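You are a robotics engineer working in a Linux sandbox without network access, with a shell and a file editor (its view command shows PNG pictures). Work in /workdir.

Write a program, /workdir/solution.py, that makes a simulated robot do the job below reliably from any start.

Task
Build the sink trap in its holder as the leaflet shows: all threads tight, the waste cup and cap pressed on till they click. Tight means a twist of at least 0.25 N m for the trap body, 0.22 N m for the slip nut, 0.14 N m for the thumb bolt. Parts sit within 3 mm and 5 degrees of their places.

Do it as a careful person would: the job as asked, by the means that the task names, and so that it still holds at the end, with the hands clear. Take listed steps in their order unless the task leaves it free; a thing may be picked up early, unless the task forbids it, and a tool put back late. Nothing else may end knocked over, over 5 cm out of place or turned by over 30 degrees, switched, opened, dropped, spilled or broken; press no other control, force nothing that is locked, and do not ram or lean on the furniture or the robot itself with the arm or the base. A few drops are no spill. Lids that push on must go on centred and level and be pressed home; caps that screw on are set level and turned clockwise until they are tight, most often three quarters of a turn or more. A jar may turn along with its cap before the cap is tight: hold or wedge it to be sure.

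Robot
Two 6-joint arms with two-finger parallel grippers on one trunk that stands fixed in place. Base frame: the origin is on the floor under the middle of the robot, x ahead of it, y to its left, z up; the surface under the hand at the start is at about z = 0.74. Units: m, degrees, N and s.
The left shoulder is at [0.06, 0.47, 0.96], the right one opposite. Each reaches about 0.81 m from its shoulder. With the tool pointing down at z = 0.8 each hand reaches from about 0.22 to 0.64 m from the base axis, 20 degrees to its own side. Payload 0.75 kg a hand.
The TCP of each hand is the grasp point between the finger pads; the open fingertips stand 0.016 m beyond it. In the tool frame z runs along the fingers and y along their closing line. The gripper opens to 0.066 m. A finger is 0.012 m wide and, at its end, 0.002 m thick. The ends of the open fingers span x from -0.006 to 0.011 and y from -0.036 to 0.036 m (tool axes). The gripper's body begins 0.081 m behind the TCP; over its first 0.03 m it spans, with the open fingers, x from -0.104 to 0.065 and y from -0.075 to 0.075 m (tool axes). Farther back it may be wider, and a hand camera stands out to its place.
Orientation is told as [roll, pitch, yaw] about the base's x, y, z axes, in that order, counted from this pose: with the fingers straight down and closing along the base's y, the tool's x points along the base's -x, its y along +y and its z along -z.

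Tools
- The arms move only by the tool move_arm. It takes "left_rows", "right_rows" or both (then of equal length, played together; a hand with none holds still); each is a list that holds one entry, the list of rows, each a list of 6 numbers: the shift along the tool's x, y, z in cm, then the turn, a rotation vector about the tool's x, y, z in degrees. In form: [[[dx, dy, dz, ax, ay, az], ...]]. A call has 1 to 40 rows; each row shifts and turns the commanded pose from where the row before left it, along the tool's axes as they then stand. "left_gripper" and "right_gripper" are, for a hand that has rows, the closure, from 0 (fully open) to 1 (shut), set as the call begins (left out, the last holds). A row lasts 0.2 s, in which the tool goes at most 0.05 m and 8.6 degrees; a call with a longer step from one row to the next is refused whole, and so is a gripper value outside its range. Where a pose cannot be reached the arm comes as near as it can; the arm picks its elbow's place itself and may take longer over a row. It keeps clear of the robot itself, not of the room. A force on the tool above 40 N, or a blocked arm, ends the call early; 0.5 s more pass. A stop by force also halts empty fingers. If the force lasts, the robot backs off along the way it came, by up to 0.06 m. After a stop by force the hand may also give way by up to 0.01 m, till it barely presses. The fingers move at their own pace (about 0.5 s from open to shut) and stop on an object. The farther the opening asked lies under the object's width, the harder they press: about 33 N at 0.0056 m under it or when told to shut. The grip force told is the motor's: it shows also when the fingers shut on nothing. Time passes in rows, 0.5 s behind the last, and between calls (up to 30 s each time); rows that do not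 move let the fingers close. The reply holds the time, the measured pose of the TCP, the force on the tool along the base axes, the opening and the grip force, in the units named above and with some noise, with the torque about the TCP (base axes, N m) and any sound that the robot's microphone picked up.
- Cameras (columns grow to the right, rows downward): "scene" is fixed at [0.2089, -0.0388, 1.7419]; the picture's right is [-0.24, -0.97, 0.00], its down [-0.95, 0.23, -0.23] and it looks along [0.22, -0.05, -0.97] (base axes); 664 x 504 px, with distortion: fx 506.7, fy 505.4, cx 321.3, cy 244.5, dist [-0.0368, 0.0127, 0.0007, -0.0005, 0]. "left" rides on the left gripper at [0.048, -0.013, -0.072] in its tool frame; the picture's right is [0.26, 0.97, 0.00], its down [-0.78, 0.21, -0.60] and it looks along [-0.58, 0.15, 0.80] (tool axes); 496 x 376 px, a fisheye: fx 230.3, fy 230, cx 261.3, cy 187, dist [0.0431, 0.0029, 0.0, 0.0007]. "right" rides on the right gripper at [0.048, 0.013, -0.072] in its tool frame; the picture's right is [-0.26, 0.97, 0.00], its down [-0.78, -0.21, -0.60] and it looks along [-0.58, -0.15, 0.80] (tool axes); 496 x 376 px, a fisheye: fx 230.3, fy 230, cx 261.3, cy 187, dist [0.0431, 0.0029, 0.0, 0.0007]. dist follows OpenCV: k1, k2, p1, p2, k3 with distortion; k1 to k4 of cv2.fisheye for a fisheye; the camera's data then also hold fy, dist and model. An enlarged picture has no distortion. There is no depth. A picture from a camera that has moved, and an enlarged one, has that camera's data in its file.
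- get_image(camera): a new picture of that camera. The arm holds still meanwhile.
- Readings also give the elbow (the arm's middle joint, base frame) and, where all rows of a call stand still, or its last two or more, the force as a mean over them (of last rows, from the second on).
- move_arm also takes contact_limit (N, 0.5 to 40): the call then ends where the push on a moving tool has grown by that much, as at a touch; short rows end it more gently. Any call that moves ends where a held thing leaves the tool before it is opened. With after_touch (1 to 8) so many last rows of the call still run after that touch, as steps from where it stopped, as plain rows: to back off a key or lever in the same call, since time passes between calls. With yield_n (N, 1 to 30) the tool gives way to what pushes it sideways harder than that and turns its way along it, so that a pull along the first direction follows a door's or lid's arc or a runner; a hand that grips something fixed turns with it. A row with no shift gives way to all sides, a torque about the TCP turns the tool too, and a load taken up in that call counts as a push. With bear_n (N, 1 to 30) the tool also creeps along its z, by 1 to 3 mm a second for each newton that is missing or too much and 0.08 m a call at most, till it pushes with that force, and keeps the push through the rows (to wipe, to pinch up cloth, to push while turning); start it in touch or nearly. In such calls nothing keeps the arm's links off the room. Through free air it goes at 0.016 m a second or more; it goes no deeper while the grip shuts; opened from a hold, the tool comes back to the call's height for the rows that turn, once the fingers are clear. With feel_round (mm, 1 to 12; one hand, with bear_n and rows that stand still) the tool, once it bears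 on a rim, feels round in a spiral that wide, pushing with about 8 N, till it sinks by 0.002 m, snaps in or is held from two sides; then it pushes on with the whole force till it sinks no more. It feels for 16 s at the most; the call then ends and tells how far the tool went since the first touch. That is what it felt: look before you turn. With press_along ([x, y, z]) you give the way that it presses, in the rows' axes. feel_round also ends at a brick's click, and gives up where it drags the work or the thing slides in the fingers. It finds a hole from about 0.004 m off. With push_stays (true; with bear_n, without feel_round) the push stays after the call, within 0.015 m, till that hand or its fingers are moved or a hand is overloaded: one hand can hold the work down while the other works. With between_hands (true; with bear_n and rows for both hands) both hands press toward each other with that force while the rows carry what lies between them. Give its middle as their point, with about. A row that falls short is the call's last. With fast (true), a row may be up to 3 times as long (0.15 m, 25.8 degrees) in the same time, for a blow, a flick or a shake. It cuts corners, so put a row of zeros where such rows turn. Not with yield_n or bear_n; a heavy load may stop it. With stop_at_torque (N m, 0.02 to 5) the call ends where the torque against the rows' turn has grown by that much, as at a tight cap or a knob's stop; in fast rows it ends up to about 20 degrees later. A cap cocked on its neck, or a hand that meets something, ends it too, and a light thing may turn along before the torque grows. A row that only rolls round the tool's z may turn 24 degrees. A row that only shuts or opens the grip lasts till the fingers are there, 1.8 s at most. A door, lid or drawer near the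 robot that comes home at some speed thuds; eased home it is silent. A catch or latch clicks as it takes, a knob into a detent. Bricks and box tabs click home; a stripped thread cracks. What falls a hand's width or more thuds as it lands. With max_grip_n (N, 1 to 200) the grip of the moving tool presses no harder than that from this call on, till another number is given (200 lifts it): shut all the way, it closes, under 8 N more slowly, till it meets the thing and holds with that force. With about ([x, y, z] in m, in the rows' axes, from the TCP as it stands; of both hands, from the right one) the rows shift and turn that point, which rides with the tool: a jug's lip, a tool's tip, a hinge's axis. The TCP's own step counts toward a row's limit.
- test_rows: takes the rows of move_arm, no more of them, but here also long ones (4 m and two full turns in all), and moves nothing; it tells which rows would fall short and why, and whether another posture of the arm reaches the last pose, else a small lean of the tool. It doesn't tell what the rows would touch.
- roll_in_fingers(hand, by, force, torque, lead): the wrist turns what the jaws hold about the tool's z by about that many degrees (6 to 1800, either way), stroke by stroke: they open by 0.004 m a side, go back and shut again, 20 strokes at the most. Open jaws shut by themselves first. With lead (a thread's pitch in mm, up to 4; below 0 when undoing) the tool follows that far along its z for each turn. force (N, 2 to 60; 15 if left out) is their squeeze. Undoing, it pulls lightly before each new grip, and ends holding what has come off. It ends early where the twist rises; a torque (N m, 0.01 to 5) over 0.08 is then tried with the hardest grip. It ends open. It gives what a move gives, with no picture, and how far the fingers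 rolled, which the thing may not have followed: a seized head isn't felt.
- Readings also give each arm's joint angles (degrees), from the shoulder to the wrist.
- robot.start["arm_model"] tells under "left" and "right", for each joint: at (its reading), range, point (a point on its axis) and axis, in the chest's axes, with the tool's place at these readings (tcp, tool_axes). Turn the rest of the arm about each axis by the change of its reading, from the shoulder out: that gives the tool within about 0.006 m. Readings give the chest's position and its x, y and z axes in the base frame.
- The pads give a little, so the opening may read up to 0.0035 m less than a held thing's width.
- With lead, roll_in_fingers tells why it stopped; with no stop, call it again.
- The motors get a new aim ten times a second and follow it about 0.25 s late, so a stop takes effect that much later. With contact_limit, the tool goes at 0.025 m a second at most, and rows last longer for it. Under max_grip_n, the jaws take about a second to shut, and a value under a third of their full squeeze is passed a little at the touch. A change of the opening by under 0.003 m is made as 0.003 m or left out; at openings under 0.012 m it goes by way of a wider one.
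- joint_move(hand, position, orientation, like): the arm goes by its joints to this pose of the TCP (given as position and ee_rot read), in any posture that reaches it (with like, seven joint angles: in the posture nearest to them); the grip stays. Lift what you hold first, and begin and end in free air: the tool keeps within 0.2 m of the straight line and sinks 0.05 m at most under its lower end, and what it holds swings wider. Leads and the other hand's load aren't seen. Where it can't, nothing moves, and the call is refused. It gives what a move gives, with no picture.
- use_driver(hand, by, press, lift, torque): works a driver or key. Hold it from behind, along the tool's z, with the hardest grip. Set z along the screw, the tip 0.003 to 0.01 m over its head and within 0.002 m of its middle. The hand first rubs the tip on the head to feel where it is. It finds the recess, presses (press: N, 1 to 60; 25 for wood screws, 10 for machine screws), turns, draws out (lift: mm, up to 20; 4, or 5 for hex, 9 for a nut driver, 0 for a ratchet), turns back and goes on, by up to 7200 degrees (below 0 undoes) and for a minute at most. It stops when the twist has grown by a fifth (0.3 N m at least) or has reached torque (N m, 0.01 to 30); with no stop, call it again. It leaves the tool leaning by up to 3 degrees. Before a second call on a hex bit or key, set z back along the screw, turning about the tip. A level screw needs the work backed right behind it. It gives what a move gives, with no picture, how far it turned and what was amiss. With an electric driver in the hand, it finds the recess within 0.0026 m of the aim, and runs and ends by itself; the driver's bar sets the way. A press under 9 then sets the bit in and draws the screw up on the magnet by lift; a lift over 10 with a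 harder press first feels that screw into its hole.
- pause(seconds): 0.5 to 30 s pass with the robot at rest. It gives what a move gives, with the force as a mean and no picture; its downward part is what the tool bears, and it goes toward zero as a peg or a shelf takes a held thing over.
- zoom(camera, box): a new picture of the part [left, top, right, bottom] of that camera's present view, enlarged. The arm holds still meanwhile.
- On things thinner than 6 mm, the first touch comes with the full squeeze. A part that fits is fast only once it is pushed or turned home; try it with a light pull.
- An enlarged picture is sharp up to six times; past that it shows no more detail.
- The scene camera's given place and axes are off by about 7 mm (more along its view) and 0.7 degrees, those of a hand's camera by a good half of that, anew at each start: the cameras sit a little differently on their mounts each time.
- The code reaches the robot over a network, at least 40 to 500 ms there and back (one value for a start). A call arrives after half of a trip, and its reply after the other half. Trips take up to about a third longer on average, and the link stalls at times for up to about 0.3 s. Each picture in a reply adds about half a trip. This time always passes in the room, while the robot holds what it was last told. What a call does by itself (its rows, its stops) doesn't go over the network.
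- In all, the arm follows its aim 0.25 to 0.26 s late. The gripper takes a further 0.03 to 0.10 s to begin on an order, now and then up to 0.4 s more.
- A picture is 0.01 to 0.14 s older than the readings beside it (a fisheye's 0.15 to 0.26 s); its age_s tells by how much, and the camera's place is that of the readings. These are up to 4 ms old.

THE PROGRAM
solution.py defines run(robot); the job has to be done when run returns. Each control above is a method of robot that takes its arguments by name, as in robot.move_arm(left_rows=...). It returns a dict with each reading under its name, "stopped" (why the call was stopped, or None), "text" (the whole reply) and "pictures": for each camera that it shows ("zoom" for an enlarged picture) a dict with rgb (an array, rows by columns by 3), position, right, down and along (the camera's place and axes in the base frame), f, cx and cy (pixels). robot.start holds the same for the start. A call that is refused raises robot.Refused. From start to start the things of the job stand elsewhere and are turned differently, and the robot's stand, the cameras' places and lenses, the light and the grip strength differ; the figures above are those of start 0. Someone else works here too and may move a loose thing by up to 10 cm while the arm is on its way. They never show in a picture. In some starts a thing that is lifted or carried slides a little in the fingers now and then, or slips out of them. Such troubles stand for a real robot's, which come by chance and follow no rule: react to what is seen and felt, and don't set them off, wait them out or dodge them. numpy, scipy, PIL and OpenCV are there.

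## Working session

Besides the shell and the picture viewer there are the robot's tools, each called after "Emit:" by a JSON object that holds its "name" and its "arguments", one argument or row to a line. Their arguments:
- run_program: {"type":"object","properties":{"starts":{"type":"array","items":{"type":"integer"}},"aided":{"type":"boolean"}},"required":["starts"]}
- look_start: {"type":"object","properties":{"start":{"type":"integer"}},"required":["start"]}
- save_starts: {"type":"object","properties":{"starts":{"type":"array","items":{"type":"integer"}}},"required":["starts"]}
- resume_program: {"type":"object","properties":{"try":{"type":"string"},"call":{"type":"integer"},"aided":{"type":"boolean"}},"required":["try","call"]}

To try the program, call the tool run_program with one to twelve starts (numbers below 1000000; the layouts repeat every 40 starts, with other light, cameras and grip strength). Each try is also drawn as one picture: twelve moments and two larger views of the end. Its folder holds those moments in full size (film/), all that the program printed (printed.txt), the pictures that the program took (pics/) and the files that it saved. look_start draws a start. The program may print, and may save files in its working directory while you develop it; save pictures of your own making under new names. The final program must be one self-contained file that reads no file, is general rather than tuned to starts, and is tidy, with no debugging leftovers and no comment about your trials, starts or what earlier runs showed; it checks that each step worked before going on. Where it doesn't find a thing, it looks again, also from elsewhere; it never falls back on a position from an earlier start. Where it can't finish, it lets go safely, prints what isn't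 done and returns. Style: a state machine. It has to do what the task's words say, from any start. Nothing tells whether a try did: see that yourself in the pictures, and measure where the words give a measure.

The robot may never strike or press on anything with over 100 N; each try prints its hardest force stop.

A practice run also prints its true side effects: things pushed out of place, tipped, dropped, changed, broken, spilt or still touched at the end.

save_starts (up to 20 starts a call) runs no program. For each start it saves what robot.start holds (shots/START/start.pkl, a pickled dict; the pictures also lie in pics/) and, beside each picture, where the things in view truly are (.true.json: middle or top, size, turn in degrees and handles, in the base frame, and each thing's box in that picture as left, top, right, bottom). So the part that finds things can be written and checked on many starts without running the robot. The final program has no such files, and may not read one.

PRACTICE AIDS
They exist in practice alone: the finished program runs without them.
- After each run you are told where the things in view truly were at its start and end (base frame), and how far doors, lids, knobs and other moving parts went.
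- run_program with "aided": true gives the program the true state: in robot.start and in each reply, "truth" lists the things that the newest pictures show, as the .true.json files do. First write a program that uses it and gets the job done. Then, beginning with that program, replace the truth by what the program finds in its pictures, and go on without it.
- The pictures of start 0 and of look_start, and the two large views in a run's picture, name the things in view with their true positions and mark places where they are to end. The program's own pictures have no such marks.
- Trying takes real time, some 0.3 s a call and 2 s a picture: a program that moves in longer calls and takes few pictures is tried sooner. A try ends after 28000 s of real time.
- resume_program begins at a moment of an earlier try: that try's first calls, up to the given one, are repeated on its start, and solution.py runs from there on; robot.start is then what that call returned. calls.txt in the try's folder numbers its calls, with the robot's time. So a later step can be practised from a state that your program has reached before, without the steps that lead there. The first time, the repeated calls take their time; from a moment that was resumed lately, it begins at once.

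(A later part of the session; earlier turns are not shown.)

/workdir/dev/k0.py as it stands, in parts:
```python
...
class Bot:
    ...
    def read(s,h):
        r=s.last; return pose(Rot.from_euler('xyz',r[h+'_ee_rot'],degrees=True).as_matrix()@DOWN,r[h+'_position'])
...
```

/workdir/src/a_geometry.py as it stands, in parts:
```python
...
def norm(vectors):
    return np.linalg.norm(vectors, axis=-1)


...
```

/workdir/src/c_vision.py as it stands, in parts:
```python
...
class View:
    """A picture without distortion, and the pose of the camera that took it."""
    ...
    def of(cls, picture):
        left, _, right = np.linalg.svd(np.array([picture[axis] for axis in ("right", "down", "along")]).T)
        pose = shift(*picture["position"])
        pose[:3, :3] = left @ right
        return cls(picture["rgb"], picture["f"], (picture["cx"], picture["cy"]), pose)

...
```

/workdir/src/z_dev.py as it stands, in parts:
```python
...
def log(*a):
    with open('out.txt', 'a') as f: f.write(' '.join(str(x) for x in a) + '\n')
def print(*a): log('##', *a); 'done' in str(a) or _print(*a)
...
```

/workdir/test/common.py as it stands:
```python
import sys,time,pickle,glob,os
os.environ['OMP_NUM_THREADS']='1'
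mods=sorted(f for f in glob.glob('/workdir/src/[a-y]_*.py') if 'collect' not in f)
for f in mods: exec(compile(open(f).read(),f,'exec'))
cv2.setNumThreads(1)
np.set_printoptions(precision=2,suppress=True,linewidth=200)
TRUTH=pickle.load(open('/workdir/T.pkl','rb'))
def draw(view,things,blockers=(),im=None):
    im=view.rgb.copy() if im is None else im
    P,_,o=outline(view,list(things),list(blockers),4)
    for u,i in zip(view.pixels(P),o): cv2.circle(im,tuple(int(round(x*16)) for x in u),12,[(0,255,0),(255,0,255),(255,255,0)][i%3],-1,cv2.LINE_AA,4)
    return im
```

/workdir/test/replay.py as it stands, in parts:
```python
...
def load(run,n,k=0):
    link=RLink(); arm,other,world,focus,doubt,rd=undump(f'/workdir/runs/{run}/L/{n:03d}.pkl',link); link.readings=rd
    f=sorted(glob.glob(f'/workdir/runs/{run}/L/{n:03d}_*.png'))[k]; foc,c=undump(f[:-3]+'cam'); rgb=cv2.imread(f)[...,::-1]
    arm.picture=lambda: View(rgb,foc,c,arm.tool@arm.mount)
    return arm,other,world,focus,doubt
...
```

View /tmp/m.png

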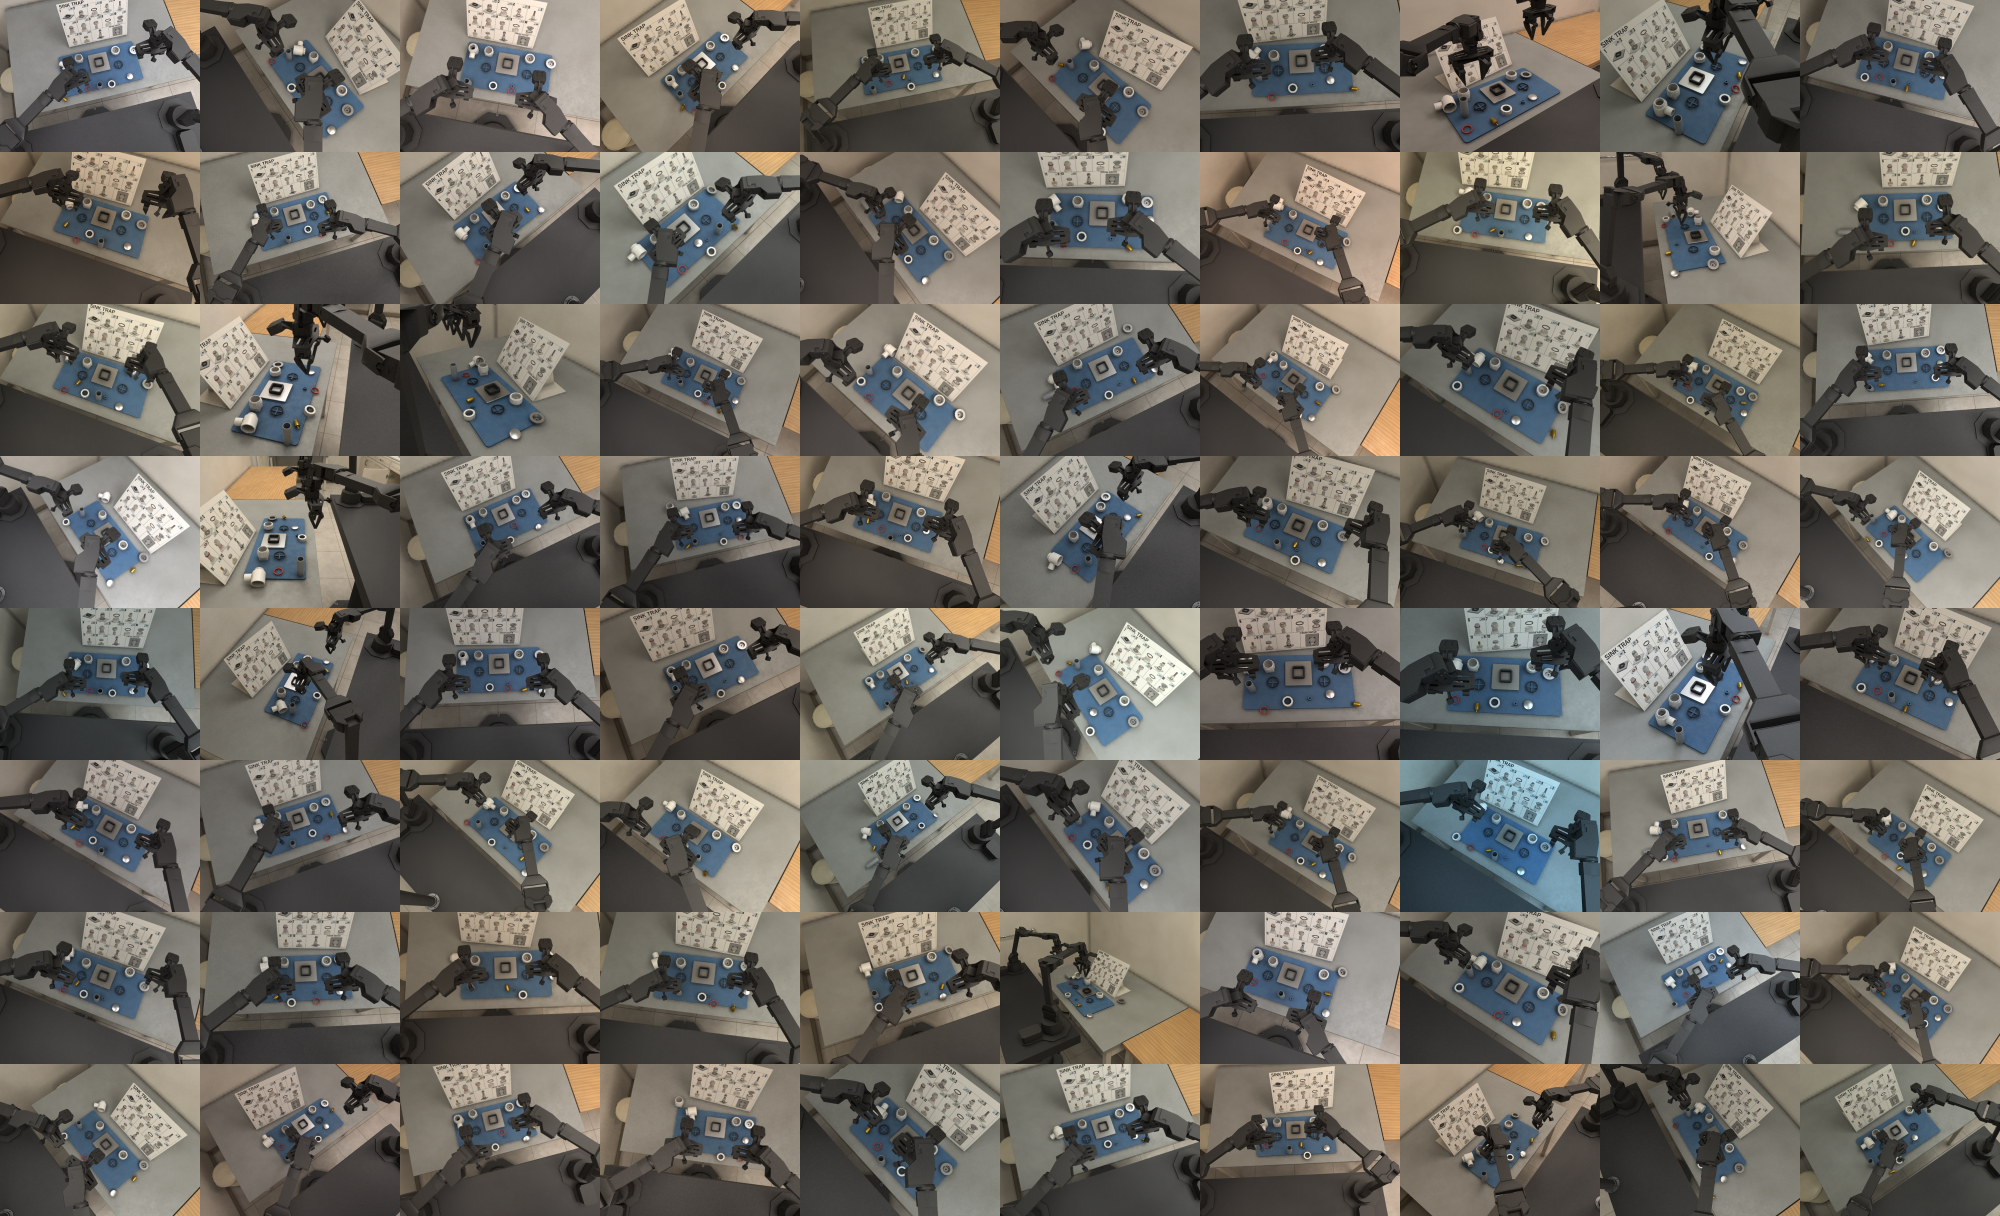

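```bash
cd /workdir; cat > /tmp/c.py <<'EOF'
exec(open('/workdir/test/common.py').read())
ss=sorted(int(s) for s in os.listdir('/workdir/shots')); R=[]; D=[]; ims=[]
for s in ss:
    st=pickle.load(open(f'/workdir/shots/{s}/start.pkl','rb')); v=View.of(st['pictures']['scene']); c=np.array(TRUTH[s%40]['trap holder']['centre']); d=v.eye-c
    D.append((s,norm(d),norm(d)/v.focal*1e3,np.degrees(np.arcsin(d[2]/norm(d)))))
    for cam in ('left','right'):
        rgb=st['pictures'][cam]['rgb']; L=np.log(cv2.blur(rgb,(5,5)).reshape(-1,3)+6.); br=L[:,2]-L[:,0]
        R.append((s,np.median(br),np.percentile(br,30),np.percentile(br,99)-np.median(br),np.mean(br>np.median(br)+.3),np.mean(rgb.max(2)<8)))
        ims.append(cv2.resize(rgb,(200,152),interpolation=cv2.INTER_AREA))
R=np.array(R); o=np.argsort(R[:,3]); print(R[o[:12]],R[o[-3:]],R[np.argsort(-R[:,4])[:5]],R.min(0),R.max(0),sep='\n')
D=np.array(D); print(D[np.argsort(-D[:,2])[:5]],D[np.argsort(D[:,3])[:8]],sep='\n')
sel=list(o[:10])+list(np.argsort(-R[:,4])[:5])+list(np.argsort(R[:,1])[[0,1,-3,-2,-1]])
cv2.imwrite('/tmp/m.png',np.vstack([np.hstack([ims[k] for k in sel[i:i+10]]) for i in (0,10)])[...,::-1])
EOF
python3 /tmp/c.py
```

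```text
[[  7.    -0.09  -0.12   0.56   0.18   0.04]
 [212.    -0.31  -0.36   0.57   0.15   0.04]
 [ 16.    -0.13  -0.18   0.57   0.18   0.04]
 [227.     0.    -0.03   0.57   0.17   0.04]
 [ 38.    -0.11  -0.15   0.57   0.18   0.04]
 [ 27.    -0.08  -0.11   0.58   0.18   0.04]
 [ 11.    -0.16  -0.21   0.58   0.15   0.04]
 [ 17.    -0.2   -0.25   0.58   0.2    0.04]
 [  5.    -0.2   -0.25   0.58   0.15   0.04]
 [  3.    -0.17  -0.22   0.58   0.15   0.04]
 [ 39.    -0.11  -0.16   0.58   0.11   0.04]
 [208.    -0.01  -0.04   0.58   0.13   0.04]]
[[211.    -0.13  -0.16   0.64   0.13   0.04]
 [ 26.    -0.17  -0.21   0.64   0.12   0.04]
 [214.    -0.13  -0.17   0.65   0.15   0.04]]
[[ 13.    -0.16  -0.19   0.6    0.22   0.04]
 [ 18.    -0.06  -0.11   0.61   0.21   0.04]
 [  6.    -0.12  -0.15   0.61   0.21   0.04]
 [201.    -0.11  -0.14   0.6    0.21   0.04]
 [206.    -0.04  -0.08   0.61   0.2    0.04]]
[ 0.   -0.31 -0.36  0.56  0.09  0.04]
[239.     0.05   0.02   0.65   0.22   0.04]
[[225.     1.72   2.59  33.12]
 [214.     1.08   2.34  67.42]
 [228.     1.03   2.33  72.73]
 [204.     1.01   2.32  69.6 ]
 [231.     1.03   2.28  66.52]]
[[225.     1.72   2.59  33.12]
 [ 18.     1.26   1.9   35.41]
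 [ 31.     0.96   1.69  36.18]
 [ 22.     0.95   1.47  37.14]
 [  7.     0.94   1.46  37.77]
 [ 21.     0.97   1.46  40.54]
 [  8.     0.96   1.44  48.28]
 [208.     0.96   1.47  50.53]]
```

View /tmp/m.png

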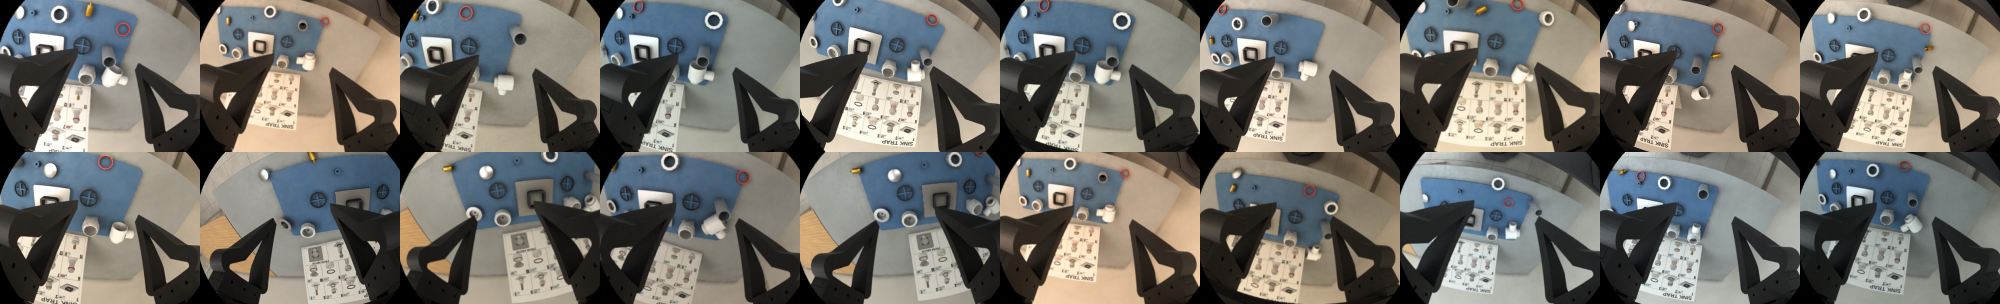

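```bash
cd /workdir && wc -l src/*.py && ls runs | tail -15 && cat mk.py
```

```text
   191 src/a_geometry.py
   243 src/b_shapes.py
   285 src/c_vision.py
   286 src/d_arm.py
   194 src/e_parts.py
   274 src/f_seeing.py
    80 src/g_looking.py
   258 src/h_planning.py
   323 src/i_hands.py
   254 src/j_job.py
   123 src/z_dev.py
  2511 total
034_start9
035_start14
035_start19
036_start1
036_start10
036_start14
036_start18
036_start19
036_start2
036_start21
036_start25
036_start27
036_start31
036_start36
036_start6
"""python3 mk.py final | python3 mk.py [stop_after=99] [minutes=75] [resume pickle]"""
import sys,glob
src=''.join(open(f).read() for f in sorted(glob.glob('/workdir/src/[a-y]_*.py')))
a=sys.argv[1:]
if a[:1]!=['final']:
    a+=['99','75',''][len(a):]
    src+=f'\n\nSTOP_AFTER, MINUTES, RESUME = {a[0]}, {a[1]}, {a[2]!r}\n'+open('/workdir/src/z_dev.py').read()
open('/workdir/solution.py','w').write(src)
compile(src,'solution.py','exec')
```

```bash
cd /workdir && cat src/a_geometry.py src/b_shapes.py src/c_vision.py
```

```text
"""Builds the sink trap in its holder, part by part, in the order of the leaflet.

The scene camera finds the board and the loose parts. Each part is then picked and put in under
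the eye of a hand camera: outline models are fitted to its pictures, which also tells where the
soft arm really is. The state machine in `Job` runs the steps and recovers from setbacks.

Lengths are metres and angles radians, except in the tables, which are in millimetres and degrees.
Poses are 4 x 4 matrices. A twist is a rotation vector followed by a translation.
"""
from contextlib import suppress
from dataclasses import dataclass
from functools import cache, cached_property, partial
from itertools import permutations, product
from operator import itemgetter

import cv2
import numpy as np

MM = 1e-3
DEG = np.pi / 180
UP = np.array([0.0, 0.0, 1.0])


class Setback(Exception):
    """A step did not go as planned."""


# ---------------------------------------------------------------------------------------- geometry

def shift(x=0.0, y=0.0, z=0.0):
    """A translation; array arguments give a stack of them."""
    offset = np.stack(np.broadcast_arrays(x, y, z), -1)
    pose = np.tile(np.eye(4), offset.shape[:-1] + (1, 1))
    pose[..., :3, 3] = offset
    return pose


def rotation(axis, angle):
    """A turn about a coordinate axis; an array of angles gives a stack of them."""
    i, j = (axis + 1) % 3, (axis + 2) % 3
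    pose = np.tile(np.eye(4), np.shape(angle) + (1, 1))
    pose[..., i, i] = pose[..., j, j] = np.cos(angle)
    pose[..., j, i] = np.sin(angle)
    pose[..., i, j] = -np.sin(angle)
    return pose


rx, ry, rz = (partial(rotation, axis) for axis in range(3))
inverse = np.linalg.inv


def norm(vectors):
    return np.linalg.norm(vectors, axis=-1)


def unit(vectors):
    return vectors / (norm(vectors)[..., None] + 1e-12)


def wrap(angle):
    return (angle + np.pi) % (2 * np.pi) - np.pi


def circle(count):
    return np.arange(count) * 2 * np.pi / count


def apply(pose, points):
    """Points (or one point) carried by a pose (or by a stack of poses)."""
    if np.ndim(points) == 1:
        return pose[..., :3, :3] @ points + pose[..., :3, 3]
    return points @ np.swapaxes(pose[..., :3, :3], -1, -2) + pose[..., None, :3, 3]


def twisted(pose, twist, pivot=None):
    """The pose turned about the pivot (its own origin by default) and then shifted."""
    pivot = pose[:3, 3] if pivot is None else pivot
    motion = np.eye(4)
    motion[:3, :3] = cv2.Rodrigues(np.array(twist[:3], float))[0]
    motion[:3, 3] = pivot - motion[:3, :3] @ pivot + twist[3:]
    return motion @ pose


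def twist_between(start, end):
    turn = end[:3, :3] @ start[:3, :3].T
    axis = np.array([turn[2, 1] - turn[1, 2], turn[0, 2] - turn[2, 0], turn[1, 0] - turn[0, 1]]) / 2
    return np.r_[unit(axis) * np.arctan2(norm(axis), (np.trace(turn) - 1) / 2), end[:3, 3] - start[:3, 3]]


def lever(arm):
    """Carries a twist over to a point that lies `arm` from its pivot."""
    matrix = np.eye(6)
    matrix[3:, :3] = np.cross(np.eye(3), arm).T
    return matrix


def yaw_of(pose):
    return np.arctan2(pose[1, 0] - pose[0, 1], pose[0, 0] + pose[1, 1])


def tilt_of(pose):
    return np.arccos(np.clip(pose[..., 2, 2], -1, 1))


def raised(pose, height):
    return shift(z=height) @ pose


def backed(tool, distance):
    return tool @ shift(z=-distance)


def spun_like(pose, other):
    """The pose turned about its own z axis to come nearest to the other."""
    return pose @ rz(yaw_of(inverse(pose) @ other))


# -------------------------------------------------------------------------------------- kinematics

SHOULDERS = {"left": np.array([0.06, 0.47, 0.9601]), "right": np.array([0.06, -0.47, 0.9601])}
JOINT_SIGNS = {"left": np.array([-1, 1, 1, -1, 1, -1]), "right": np.ones(6)}
JOINT_AXES = (2, 1, 1, 0, 1, 0)
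ELBOW_OFFSET, UPPER_ARM, FOREARM, HAND = 0.05955, 0.3, 0.3, 0.1998
LINK_MASSES = np.array([0.0, 0.79, 0.32, 0.41, 0.115, 0.6])
LINK_CENTRES = np.array([(0, 0, 0), (20, 0, 260), (105, 0, 0), (-49, 7, 0), (47, 0, 11), (110, 0, 15)]) * MM
POINTING_DOWN = ry(np.pi)
FLANGE = shift(x=HAND) @ ry(np.pi / 2)
PAD = np.array([3.6, 0.0, 12.0]) * MM  # the point between the fingertips that holds a part


def link_frames(side, joints):
    """The frames of the six links, each with its origin on its joint's axis."""
    q = np.moveaxis(joints, -1, 0)
    frames = [shift(*SHOULDERS[side]) @ rz(q[0])]
    for step in (ry(q[1]), shift(ELBOW_OFFSET, 0, UPPER_ARM) @ ry(q[2] - np.pi / 2),
                 shift(x=FOREARM) @ rx(q[3]), ry(q[4]), rx(q[5])):
        frames.append(frames[-1] @ step)
    return frames


def forward(side, joints):
    return link_frames(side, joints)[-1] @ FLANGE


def backward(side, tool):
    """Joint angles with the elbow up and the wrist bent down; NaN where the pose is out of reach."""
    wrist = tool[..., :3, 3] - HAND * tool[..., :3, 2] - SHOULDERS[side]
    reach, upper = norm(wrist), np.hypot(ELBOW_OFFSET, UPPER_ARM)
    crank = np.arctan2(ELBOW_OFFSET, UPPER_ARM)
    with np.errstate(invalid="ignore"):
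        lift = np.arccos((upper ** 2 + reach ** 2 - FOREARM ** 2) / (2 * upper * reach))
        elbow = np.arccos((reach ** 2 - upper ** 2 - FOREARM ** 2) / (2 * upper * FOREARM)) + crank
    waist = np.arctan2(wrist[..., 1], wrist[..., 0])
    shoulder = np.arctan2(norm(wrist[..., :2]), wrist[..., 2]) - lift - crank
    m = ry(np.pi / 2 - shoulder - elbow) @ rz(-waist) @ tool @ ry(-np.pi / 2)
    return np.stack([waist, shoulder, elbow, np.arctan2(m[..., 1, 0], -m[..., 2, 0]),
                     np.arccos(np.clip(m[..., 0, 0], -1, 1)), np.arctan2(m[..., 0, 1], m[..., 0, 2])], -1)


def jacobian(side, joints, point):
    """The twist of the hand about a point for a unit turn of each joint."""
    frames = link_frames(side, joints)
    axes = np.array([frame[:3, axis] for frame, axis in zip(frames, JOINT_AXES)])
    return np.c_[axes, np.cross(axes, point - np.array(frames)[:, :3, 3])].T


def gravity_torques(side, joints):
    frames = link_frames(side, joints)
    moments = [mass * apply(frame, centre) for frame, centre, mass in zip(frames, LINK_CENTRES, LINK_MASSES)]
    torques = [(np.cross(sum(moments[j:]) - LINK_MASSES[j:].sum() * frame[..., :3, 3], -9.81 * UP)
                * frame[..., :3, axis]).sum(-1) for j, (frame, axis) in enumerate(zip(frames, JOINT_AXES))]
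    return np.stack(torques, -1)


def strain(joints):
    """How awkward a posture is: 0 if easy, infinite if stretched, singular or near a joint's end."""
    waist, shoulder, elbow, roll, bend, spin = np.moveaxis(np.asarray(joints) / DEG, -1, 0)
    allowed = ((abs(waist) < 120) & (shoulder > -70) & (shoulder < 66) & (elbow > 28) & (elbow < 165)
               & (abs(roll) < 162) & (bend > 17) & (bend < 118) & (abs(spin) < 163))
    excess = [(62 - elbow) / 14, (32 - bend) / 10, (abs(roll) - 90) / 50, (abs(spin) - 130) / 40]
    return np.where(allowed, (np.maximum(excess, 0) ** 2).sum(0), np.inf)


def hand_pose(heading, pitch, flip=0.0):
    """The tool with its pad at the origin, leaning by `pitch` to point along `heading`.

    The hand camera rides on the low side, or on the high side with a flip of half a turn.
    """
    return rz(heading) @ ry(-pitch) @ POINTING_DOWN @ rz(flip) @ shift(*-PAD)


# ------------------------------------------------------------------------------------------ shapes

def rim(radius, z, ripple=0.0, count=72):
    """Points and tangents of a level circle, with twelve flutes if it has a ripple."""
    angle = circle(count) + np.pi / count
    phase = (angle * 6 / np.pi) % 1 - 0.5
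    out = np.c_[np.cos(angle), np.sin(angle), 0 * angle]
    points = out * (radius + ripple * (4 * abs(phase) - 1))[:, None] + z * UP
    return points, unit(np.cross(UP, out) * radius + out * (ripple * np.sign(phase) * 24 / np.pi)[:, None])


def frame_line(x0, x1, y0, y1, radius, z, count):
    """Points and tangents of a level rectangle with round corners."""
    centres = [(x1 - radius, y1 - radius, z), (x0 + radius, y1 - radius, z),
               (x0 + radius, y0 + radius, z), (x1 - radius, y0 + radius, z)]
    points, outs = [], []
    for k, centre in enumerate(centres):
        angle = (k + np.r_[0.17, 0.5, 0.83, np.ones(count)]) * np.pi / 2
        along = np.r_[0, 0, 0, (np.arange(count) + 0.5) / count]
        outs.append(np.c_[np.cos(angle), np.sin(angle), 0 * angle])
        points.append(centre + radius * outs[-1] + np.outer(along, np.subtract(centres[(k + 1) % 4], centre)))
    return np.vstack(points), np.cross(UP, np.vstack(outs))


def square(half, radius, z, count):
    return frame_line(-half, half, -half, half, radius, z, count)


def convex_faces(corners):
    """The planes (normal, distance) that bound the convex hull of a few points."""
    corners = np.array(corners, float)
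    a, b, c = corners[np.indices((len(corners),) * 3).reshape(3, -1)]
    normals = unit(np.cross(b - a, c - a))
    planes = np.c_[normals, (normals * a).sum(1)]
    outer = (norm(normals) > 0.5) & ((corners @ normals.T).max(0) < planes[:, 3] + 1e-6)
    return np.unique(planes[outer].round(4), axis=0)


class Shape:
    """A rigid model in millimetres: the edges that show in a picture and the solids behind them.

    lines: (points, tangents) of sharp edges; flanks: (radius, z0, z1) of round walls seen in profile;
    tubes: (bore, radius, z0, z1); boxes: (x0, x1, y0, y1, z0, z1); hulls: planes; kids: (pose, Shape).
    """

    def __init__(self, lines=(), flanks=(), tubes=(), boxes=(), hulls=(), kids=()):
        self.points = np.vstack([np.zeros((0, 3))] + [points for points, _ in lines]) * MM
        self.tangents = np.vstack([np.zeros((0, 3))] + [tangents for _, tangents in lines])
        self.labels = np.repeat(np.arange(len(lines)), [len(points) for points, _ in lines])
        self.flanks = np.reshape(flanks, (-1, 3)) * MM
        self.tubes = np.reshape(tubes, (-1, 4)) * MM
        self.boxes = np.reshape(boxes, (-1, 3, 2)) * MM
        self.hulls = [planes * (1, 1, 1, MM) for planes in hulls]
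        self.hulls += [np.c_[np.r_[-np.eye(3), np.eye(3)], np.r_[-box[:, 0], box[:, 1]]] for box in self.boxes]
        self.kids = kids

    @cached_property
    def skin(self):
        """Points all over the round solids."""
        rings = [rim(radius, z, count=36)[0] for _, radius, z0, z1 in self.tubes
                 for z in np.linspace(z0, z1, 2 + int((z1 - z0) / (6 * MM)))]
        return np.vstack(rings + [apply(pose, kid.skin) for pose, kid in self.kids])

    @cached_property
    def core(self):
        """A few points within the walls: wherever they show in a picture, the part's colour does."""
        return np.vstack([rim((bore + radius) / 2, (z0 + z1) / 2, count=12)[0] for bore, radius, z0, z1 in self.tubes])

    @cached_property
    def bounds(self):
        corners = np.vstack([self.skin if len(self.tubes) else np.zeros((0, 3)), *self.boxes.transpose(0, 2, 1)])
        return corners.min(0), corners.max(0)

    @cached_property
    def filled(self):
        """The shape without its bores, and a little larger."""
        return Shape(tubes=self.tubes * (0, 1, 1, 1) / MM + (0, 2, -2, 2),
                     kids=[(pose, kid.filled) for pose, kid in self.kids])

    def edges(self, eye):
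        """Points, tangents and line labels of all the edges, for a camera at `eye`."""
        points, tangents, labels = [self.points], [self.tangents], [self.labels]
        for radius, z0, z1 in self.flanks:
            heights = np.linspace(z0, z1, max(3, round((z1 - z0) / (1.5 * MM))))
            for side in (1, -1):
                angle = np.arctan2(eye[1], eye[0]) + side * np.arccos(radius / max(radius, norm(eye[:2])))
                points.append(np.outer(heights, UP) + (radius * np.cos(angle), radius * np.sin(angle), 0))
                tangents.append(np.tile(UP, (len(heights), 1)))
                labels.append(np.full(len(heights), 20 + len(labels)))
        for pose, kid in self.kids:
            kid_points, kid_tangents, kid_labels = kid.edges(apply(inverse(pose), eye))
            points.append(apply(pose, kid_points))
            tangents.append(kid_tangents @ pose[:3, :3].T)
            labels.append(kid_labels + 40)
        return np.vstack(points), np.vstack(tangents), np.concatenate(labels)

    def hides(self, points, eye, inset=0.25 * MM):
        """Which of the points lie behind a solid, seen from `eye`."""
        rays = eye - points + 1e-9
        bore, radius, z0, z1 = self.tubes.T[:, :, None]
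        ends = np.sort([(z0 + inset - points[:, 2]) / rays[:, 2], (z1 - inset - points[:, 2]) / rays[:, 2]], 0)
        enter, leave = np.maximum(ends[0], 0), np.minimum(ends[1], 1)
        a, b, c = ((u[:, :2] * v[:, :2]).sum(1) for u, v in ((rays, rays), (rays, points), (points, points)))
        nearest, first, last = ((a * t + 2 * b) * t + c for t in (np.clip(-b / a, enter, leave), enter, leave))
        hidden = ((enter < leave) & (nearest < (radius - inset) ** 2)
                  & (np.maximum(first, last) > (bore + inset) ** 2)).any(0)
        for planes in self.hulls:
            slope = planes[:, :3] @ rays.T + 1e-12
            cross = (planes[:, 3:] - inset - planes[:, :3] @ points.T) / slope
            hidden |= np.where(slope < 0, cross, 0).max(0, initial=0) < np.where(slope > 0, cross, 1).min(0, initial=1)
        for pose, kid in self.kids:
            hidden |= kid.hides(apply(inverse(pose), points), apply(inverse(pose), eye), inset)
        return hidden

    def distance(self, points):
        """Signed distance of the points from the solids."""
        x, y, z = points.T
        radial = np.hypot(x, y)
        gaps = [(np.maximum(radial - radius, bore - radial), np.maximum(z0 - z, z - z1))
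                for bore, radius, z0, z1 in self.tubes]
        gaps += [[np.maximum(low - v, v - high) for v, (low, high) in zip((x, y, z), box)] for box in self.boxes]
        distances = [np.sqrt((np.maximum(gap, 0) ** 2).sum(0)) + np.minimum(np.max(gap, 0), 0) for gap in gaps]
        return np.min(distances + [kid.distance(apply(inverse(pose), points)) for pose, kid in self.kids], 0)


@dataclass(eq=False)
class Thing:
    name: str
    shape: Shape
    pose: np.ndarray


def rims(*sizes):
    return [rim(*size) for size in sizes]


TABLE_TOP = 0.74
BOARD_TOP = TABLE_TOP + 8 * MM
BOARD_OUTLINE = (-175, 105, -265, 265)  # about the holder's place on it
RING_STANDS = ((-45, 125), (-45, -125))
BOARD = Shape(
    lines=[frame_line(*BOARD_OUTLINE, 15, z, 150) for z in (0, -7)],
    boxes=[(-174, 104, -264, 264, -8, 0)])
BOARD_FITTINGS = Shape(boxes=[(x - dx, x + dx, y - dy, y + dy, 0, 7.5)
                              for x, y in RING_STANDS for dx, dy in ((31, 3), (3, 31))])
BOLT_POST = Shape(tubes=[(0, 8, 0, 14)])
BOLT_POST_PLACE = shift(-129 * MM, -50 * MM)
HOLDER = Shape(
    lines=[square(65, 6, 9.8, 50), square(30.5, 10, 28.1, 20), square(30.5, 10, 9.8, 20),
           square(24.5, 3, 28.1, 16), square(22.7, 1, 9.8, 16)],
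< truncated lines 342-427 >
...entres, radii
        self.bounds = (centres - radii[:, None]).min(0), (centres + radii[:, None]).max(0)

    def distance(self, points):
        squares = (points ** 2).sum(1)[:, None] - 2 * points @ self.centres.T + (self.centres ** 2).sum(1)
        return (np.sqrt(abs(squares)) - self.radii).min(1)


# ------------------------------------------------------------------------------------------ vision

RANDOM = np.random.default_rng(0)
EDGE_BINS = 8
SURE_FIT, GOOD_FIT, FAIR_FIT, POOR_FIT = 0.78, 0.66, 0.5, 0.35


class View:
    """A picture without distortion, and the pose of the camera that took it."""

    def __init__(self, rgb, focal, centre, pose):
        self.rgb = np.ascontiguousarray(rgb)
        self.focal, self.centre, self.pose = focal, np.array(centre, float), pose
        self.size = np.array(self.rgb.shape[1::-1])

    @classmethod
    def of(cls, picture):
        left, _, right = np.linalg.svd(np.array([picture[axis] for axis in ("right", "down", "along")]).T)
        pose = shift(*picture["position"])
        pose[:3, :3] = left @ right
        return cls(picture["rgb"], picture["f"], (picture["cx"], picture["cy"]), pose)

    @property
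    def eye(self):
        return self.pose[:3, 3]

    @property
    def projection(self):
        """Turns a direction in the base frame into homogeneous pixels."""
        lens = np.array([[self.focal, 0, self.centre[0]], [0, self.focal, self.centre[1]], [0, 0, 1]])
        return lens @ self.pose[:3, :3].T

    def pixels(self, points):
        """Where the points show; those behind the camera come to lie far outside the picture."""
        image = (points - self.eye) @ self.projection.T
        return np.where(image[..., 2:] > 5 * MM, image[..., :2] / np.maximum(image[..., 2:], 5 * MM), -1e4)

    def shows(self, pixels, border=5):
        return ((pixels > border) & (pixels < self.size - border)).all(-1)

    def on_level(self, pixels, z):
        rays = np.c_[pixels, np.ones(len(pixels))] @ inverse(self.projection).T
        return self.eye + rays * (z - self.eye[2]) / rays[:, 2:]

    def normals(self, points, tangents):
        along = unit(self.pixels(points + 0.1 * MM * tangents) - self.pixels(points))
        return np.c_[along[:, 1], -along[:, 0]]

    def motion(self, points, pivot):
        """How the points move in the picture for each component of a twist about the pivot."""
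        axes = self.pose[:3, :3].T
        local = (points - self.eye) @ axes.T
        depth = np.maximum(local[:, 2, None, None], 5 * MM)
        slide = self.focal * (axes[:2] - local[:, :2, None] / depth * axes[2]) / depth
        return np.concatenate([np.cross((points - pivot)[:, None], slide), slide], 2)

    @cached_property
    def colours(self):
        return self.rgb.astype(np.float32)

    def profiles(self, pixels, normals, offsets):
        """The colours along short lines across an edge, averaged along it."""
        lines = pixels[:, None] + offsets[:, None] * normals[:, None]
        along = normals[:, None, ::-1] * (-1, 1)
        return sum(cv2.remap(self.colours, (lines + step * along).astype(np.float32), None, cv2.INTER_CUBIC,
                             borderMode=cv2.BORDER_REPLICATE) for step in range(-2, 3)) / 5

    def edges_near(self, pixels, normals, reach):
        """Offsets and strengths of the four clearest edges within `reach` pixels along each normal."""
        offsets = np.arange(-reach - 1, reach + 1.01, 0.5)
        profiles = self.profiles(pixels, normals, offsets)
        slope = norm(profiles[:, 3:] - profiles[:, :-3]) / 1.5
        before, here, after = slope[:, :-2], slope[:, 1:-1], slope[:, 2:]
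        strength = np.where((here > before) & (here >= after), here, 0)
        place = offsets[1:-4] + 0.75 + 0.25 * (before - after) / np.minimum(before - 2 * here + after, -1e-6)
        best = np.argsort(-strength, 1)[:, :4]
        return np.take_along_axis(place, best, 1), np.take_along_axis(strength, best, 1)

    @cached_property
    def grain(self):
        """The strength of the edges that noise alone makes."""
        angles = circle(300)
        spots = RANDOM.uniform(0.2, 0.8, (300, 2)) * self.size
        return 1.5 * np.percentile(self.edges_near(spots, np.c_[np.cos(angles), np.sin(angles)], 3)[1][:, 0], 25)

    @cached_property
    def masks(self):
        """Which pixels may show a thing of each colour."""
        red, green, blue = np.log(cv2.GaussianBlur(self.colours, (0, 0), 1.0).transpose(2, 0, 1) + 6)
        bright = np.maximum(np.maximum(red, green), blue)
        masks = {"blue": blue - red > 0.3, "red": red - green > 0.6,
                 "gold": (green - blue > 0.5) & (red - green < 0.6),
                 "black": bright < np.percentile(bright[::8, ::8], 80) - 0.75}
        masks["pale"] = ~(masks["blue"] | masks["red"] | masks["gold"])
        return masks

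    @cached_property
    def edge_map(self):
        """The edge pixels, and the direction across the edge at every pixel."""
        smooth = cv2.GaussianBlur(self.colours, (0, 0), 1.0)
        dx, dy = cv2.Sobel(smooth, cv2.CV_32F, 1, 0), cv2.Sobel(smooth, cv2.CV_32F, 0, 1)
        xx, yy, xy = (np.einsum("ijk,ijk->ij", a, b) for a, b in ((dx, dx), (dy, dy), (dx, dy)))
        angle, strength = np.arctan2(2 * xy, xx - yy) / 2, np.sqrt(xx + yy)
        slopes = [(strength * component(angle)).astype(np.int16) for component in (np.cos, np.sin)]
        return cv2.Canny(*slopes, 20, 36, L2gradient=True) > 0, angle

    @cached_property
    def edge_distances(self):
        """For each of a few directions, how far every pixel is from an edge that runs that way."""
        edges, angle = self.edge_map
        maps = []
        for direction in circle(EDGE_BINS) / 2:
            free = np.ones(edges.shape, np.uint8)
            free[edges] = abs(np.cos(angle[edges] - direction)) < 0.94
            maps.append(np.minimum(cv2.distanceTransform(free, cv2.DIST_L2, 3) * 4, 255).astype(np.uint8))
        return np.array(maps)

    def index(self, pixels):
        """Places of pixels (points, 2, ...) in the flattened picture."""
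        whole = np.rint(pixels).astype(np.int32)
        return whole[:, 1] * np.int32(self.size[0]) + whole[:, 0]

    def closeness(self, indices, normals, tolerance):
        """Over points (rows), the sum of: 1 on a matching edge, falling to 0 at `tolerance` pixels off."""
        bins = np.rint(np.arctan2(normals[:, 1], normals[:, 0]) / np.pi * EDGE_BINS).astype(np.int32) % EDGE_BINS
        distances = self.edge_distances.take(indices + bins[:, None] * np.int32(self.size.prod()), mode="clip")
        limit = np.uint8(min(4 * tolerance, 255))
        return len(normals) - np.minimum(distances, limit).sum(0, np.int32) / limit


def hidden(points, eye, things):
    mask = np.zeros(len(points), bool)
    for thing in things:
        back = inverse(thing.pose)
        mask[~mask] = thing.shape.hides(apply(back, points[~mask]), apply(back, eye))
    return mask


def outline(view, things, blockers, spacing):
    """Points and tangents of the things' edges that show in the view, and the index of their owners."""
    found = []
    for index, thing in enumerate(things):
        points, tangents, labels = thing.shape.edges(apply(inverse(thing.pose), view.eye))
        points = apply(thing.pose, points)
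        pixels = view.pixels(points)
        keep = np.flatnonzero(view.shows(pixels))
        cells = (pixels[keep] // spacing).astype(int) @ (1, 1000) + labels[keep] * 1000 ** 2
        keep = keep[np.unique(cells, return_index=True)[1]]
        found.append((points[keep], tangents[keep] @ thing.pose[:3, :3].T, np.full(len(keep), index)))
    points, tangents, owners = (np.concatenate(column) for column in zip(*found))
    keep = ~hidden(points, view.eye, [*things, *blockers])
    return points[keep], tangents[keep], owners[keep]


@dataclass
class Freedom:
    """A way in which some things may be off together: by the twist root @ (unit normal) about the pivot."""
    things: list
    pivot: np.ndarray
    root: np.ndarray

    @classmethod
    def within(cls, things, frame, degrees, millimetres):
        """Standard deviations about and along the axes of a frame."""
        sigmas = np.r_[np.broadcast_to(degrees, 3) * DEG, np.broadcast_to(millimetres, 3) * MM]
        return cls(things, frame[:3, 3], np.kron(np.eye(2), frame[:3, :3]) * sigmas)


class Fit:
    """Lays the outlines of things on the edges of a view, moving them within their freedoms.

    Earlier freedoms carry the later ones along. The things keep their poses; see `placed`.
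    """

    def __init__(self, view, things, blockers, freedoms):
        self.view, self.things, self.blockers, self.freedoms = view, things, blockers, freedoms
        self.state = np.zeros((len(freedoms), 6))
        self.spread = np.eye(self.state.size)
        self.owners, self.weights = np.zeros(0, int), np.zeros(0)

    def motion(self, thing, among=slice(None)):
        motion = np.eye(4)
        for freedom, state in list(zip(self.freedoms, self.state))[among][::-1]:
            if thing in freedom.things:
                motion = twisted(motion, freedom.root @ state, freedom.pivot)
        return motion

    def placed(self, thing, among=slice(None)):
        return self.motion(thing, among) @ thing.pose

    def sample(self, spacing):
        """Picks the edge points that show at present; they are kept in their owners' own frames."""
        things, blockers = ([Thing(t.name, t.shape, self.placed(t)) for t in group]
                            for group in (self.things, self.blockers))
        points, tangents, self.owners = outline(self.view, things, blockers, spacing)
        back = inverse(np.array([thing.pose for thing in things]))[self.owners]
        self.samples = back @ np.stack([np.c_[points, np.ones(len(points))], np.c_[tangents, 0 * self.owners]], 2)

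    def project(self):
        """Pixels and normals of the samples, and how they move with the state of each freedom."""
        poses = np.array([self.placed(thing) for thing in self.things])
        points, tangents = (poses[self.owners, :3] @ self.samples).transpose(2, 0, 1)
        motions = []
        for k, freedom in enumerate(self.freedoms):
            pivot = apply(self.motion(freedom.things[0], slice(k + 1)), freedom.pivot)
            moved = np.array([thing in freedom.things for thing in self.things])[self.owners]
            motions.append(self.view.motion(points, pivot) @ freedom.root * moved[:, None, None])
        return self.view.pixels(points), self.view.normals(points, tangents), motions

    def hunt(self, k, rounds=7, spacing=11, scale=1.0):
        """A coarse random search over one freedom that narrows round by round."""
        for step in range(rounds):
            if step % 3 == 0:
                self.sample(spacing)
            pixels, normals, motions = self.project()
            moved = np.flatnonzero(motions[k].any((1, 2)))
            if len(moved) < 4 or scale * np.percentile(norm(motions[k][moved]), 90) < 1:
                return
            trials = RANDOM.standard_normal((1200, 6), np.float32) * np.float32(scale) * self.freedoms[k].root.any(0)
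            trials[0] = 0
            motion = motions[k][moved].astype(np.float32)
            tolerance = max(2.5, 0.5 * scale * np.median(norm(motion)))
            spots = pixels[moved, :, None].astype(np.float32) + motion @ trials.T
            score = self.view.closeness(self.view.index(spots), normals[moved], tolerance)
            self.state[k] += trials[np.argsort(norm(self.state[k] + trials) ** 2 / 2 - score)[:8]].mean(0)
            scale *= 0.65

    def refine(self, spacing=4):
        """Least squares on the nearby edges, each weighted by how clear and how near it is."""
        self.sample(spacing)
        self.weights = np.zeros(len(self.owners))
        if not len(self.owners):
            return self
        for reach, sigma in ((5, 2.0), (3, 1.0), (3, 0.6)):
            pixels, normals, motions = self.project()
            slopes = np.einsum("nk,nkj->nj", normals, np.concatenate(motions, 2))
            offsets, strength = self.view.edges_near(pixels, normals, reach)
            clear = np.maximum(strength - self.view.grain, 0) / (strength + 3)
            step, gain = np.zeros(self.state.size), 1 / (6 * sigma ** 2)
            for _ in range(6):
                match = clear * np.exp(-((offsets - (slopes @ step)[:, None]) / sigma) ** 2 / 2)
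                match /= match.sum(1, keepdims=True) + 0.1
                self.weights = match.sum(1)
                self.spread = inverse(gain * (slopes.T * self.weights) @ slopes + np.eye(len(step)))
                step = self.spread @ (gain * slopes.T @ (match * offsets).sum(1) - self.state.ravel())
            self.state += step.reshape(-1, 6)
        return self

    def quality(self, things=None):
        """The share of the (given) things' outlines that lies on edges; 0 if hardly any is in view."""
        chosen = np.array([things is None or thing in things for thing in self.things])[self.owners]
        return self.weights[chosen].sum() / max(chosen.sum(), 20)

    def evidence(self):
        """How much more of the outlines lies on edges than would by chance."""
        return (self.weights - POOR_FIT).sum()


def finger_mount(view, mount, width):
    """The hand camera's true pose in the tool frame, from the fingers' straight edges; None if unseen."""
    lines = [((-0.86, 0, 16), (-24.5, 6.56, -48), np.linspace(0.04, 0.6, 16), -1),
             ((8, 3.04, 16), (14.3, 13.36, -12), np.linspace(0.06, 0.8, 12), 1),
             ((8, 0, 16), (-0.86, 0, 16), np.linspace(0.25, 0.75, 3), -1)]
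    points, tangents = [], []
    for side in (1, -1):
        for start, end, along, bright_side in lines:
            start, end = (np.array([start, end]) * MM + (0, width / 2, 0)) * (1, side, 1)
            points += list(start + np.outer(along, end - start))
            tangents += [unit(end - start) * side * bright_side] * len(along)
    points, tangents = np.array(points), np.array(tangents)
    prior = np.diag(1 / np.r_[[0.3 * DEG] * 3, [4 * MM] * 3] ** 2)
    view.pose, total = mount, np.zeros(6)
    for reach in (40, 25, 15, 8, 4, 3):
        normals, offsets = view.normals(points, tangents), np.arange(-reach - 2, reach + 2.01, 0.25)
        light = np.log(np.maximum(view.profiles(view.pixels(points), normals, offsets).max(2), 0) + 30)
        rise = light[:, 12:] - light[:, :-12]
        found, seen = offsets[6:-6][rise.argmax(1)], rise.max(1) > 0.2
        slopes, step = -np.einsum("nk,nkj->nj", normals, view.motion(points, view.eye)), np.zeros(6)
        for _ in range(8):
            weighted = slopes.T * seen / (1 + ((found - slopes @ step) * 5 / reach) ** 2)
            step = np.linalg.solve(weighted @ slopes + prior, weighted @ found - prior @ total)
        view.pose, total = twisted(view.pose, step), total + step
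    return view.pose if np.mean(seen & (abs(found) < 1)) > 0.7 else None
```

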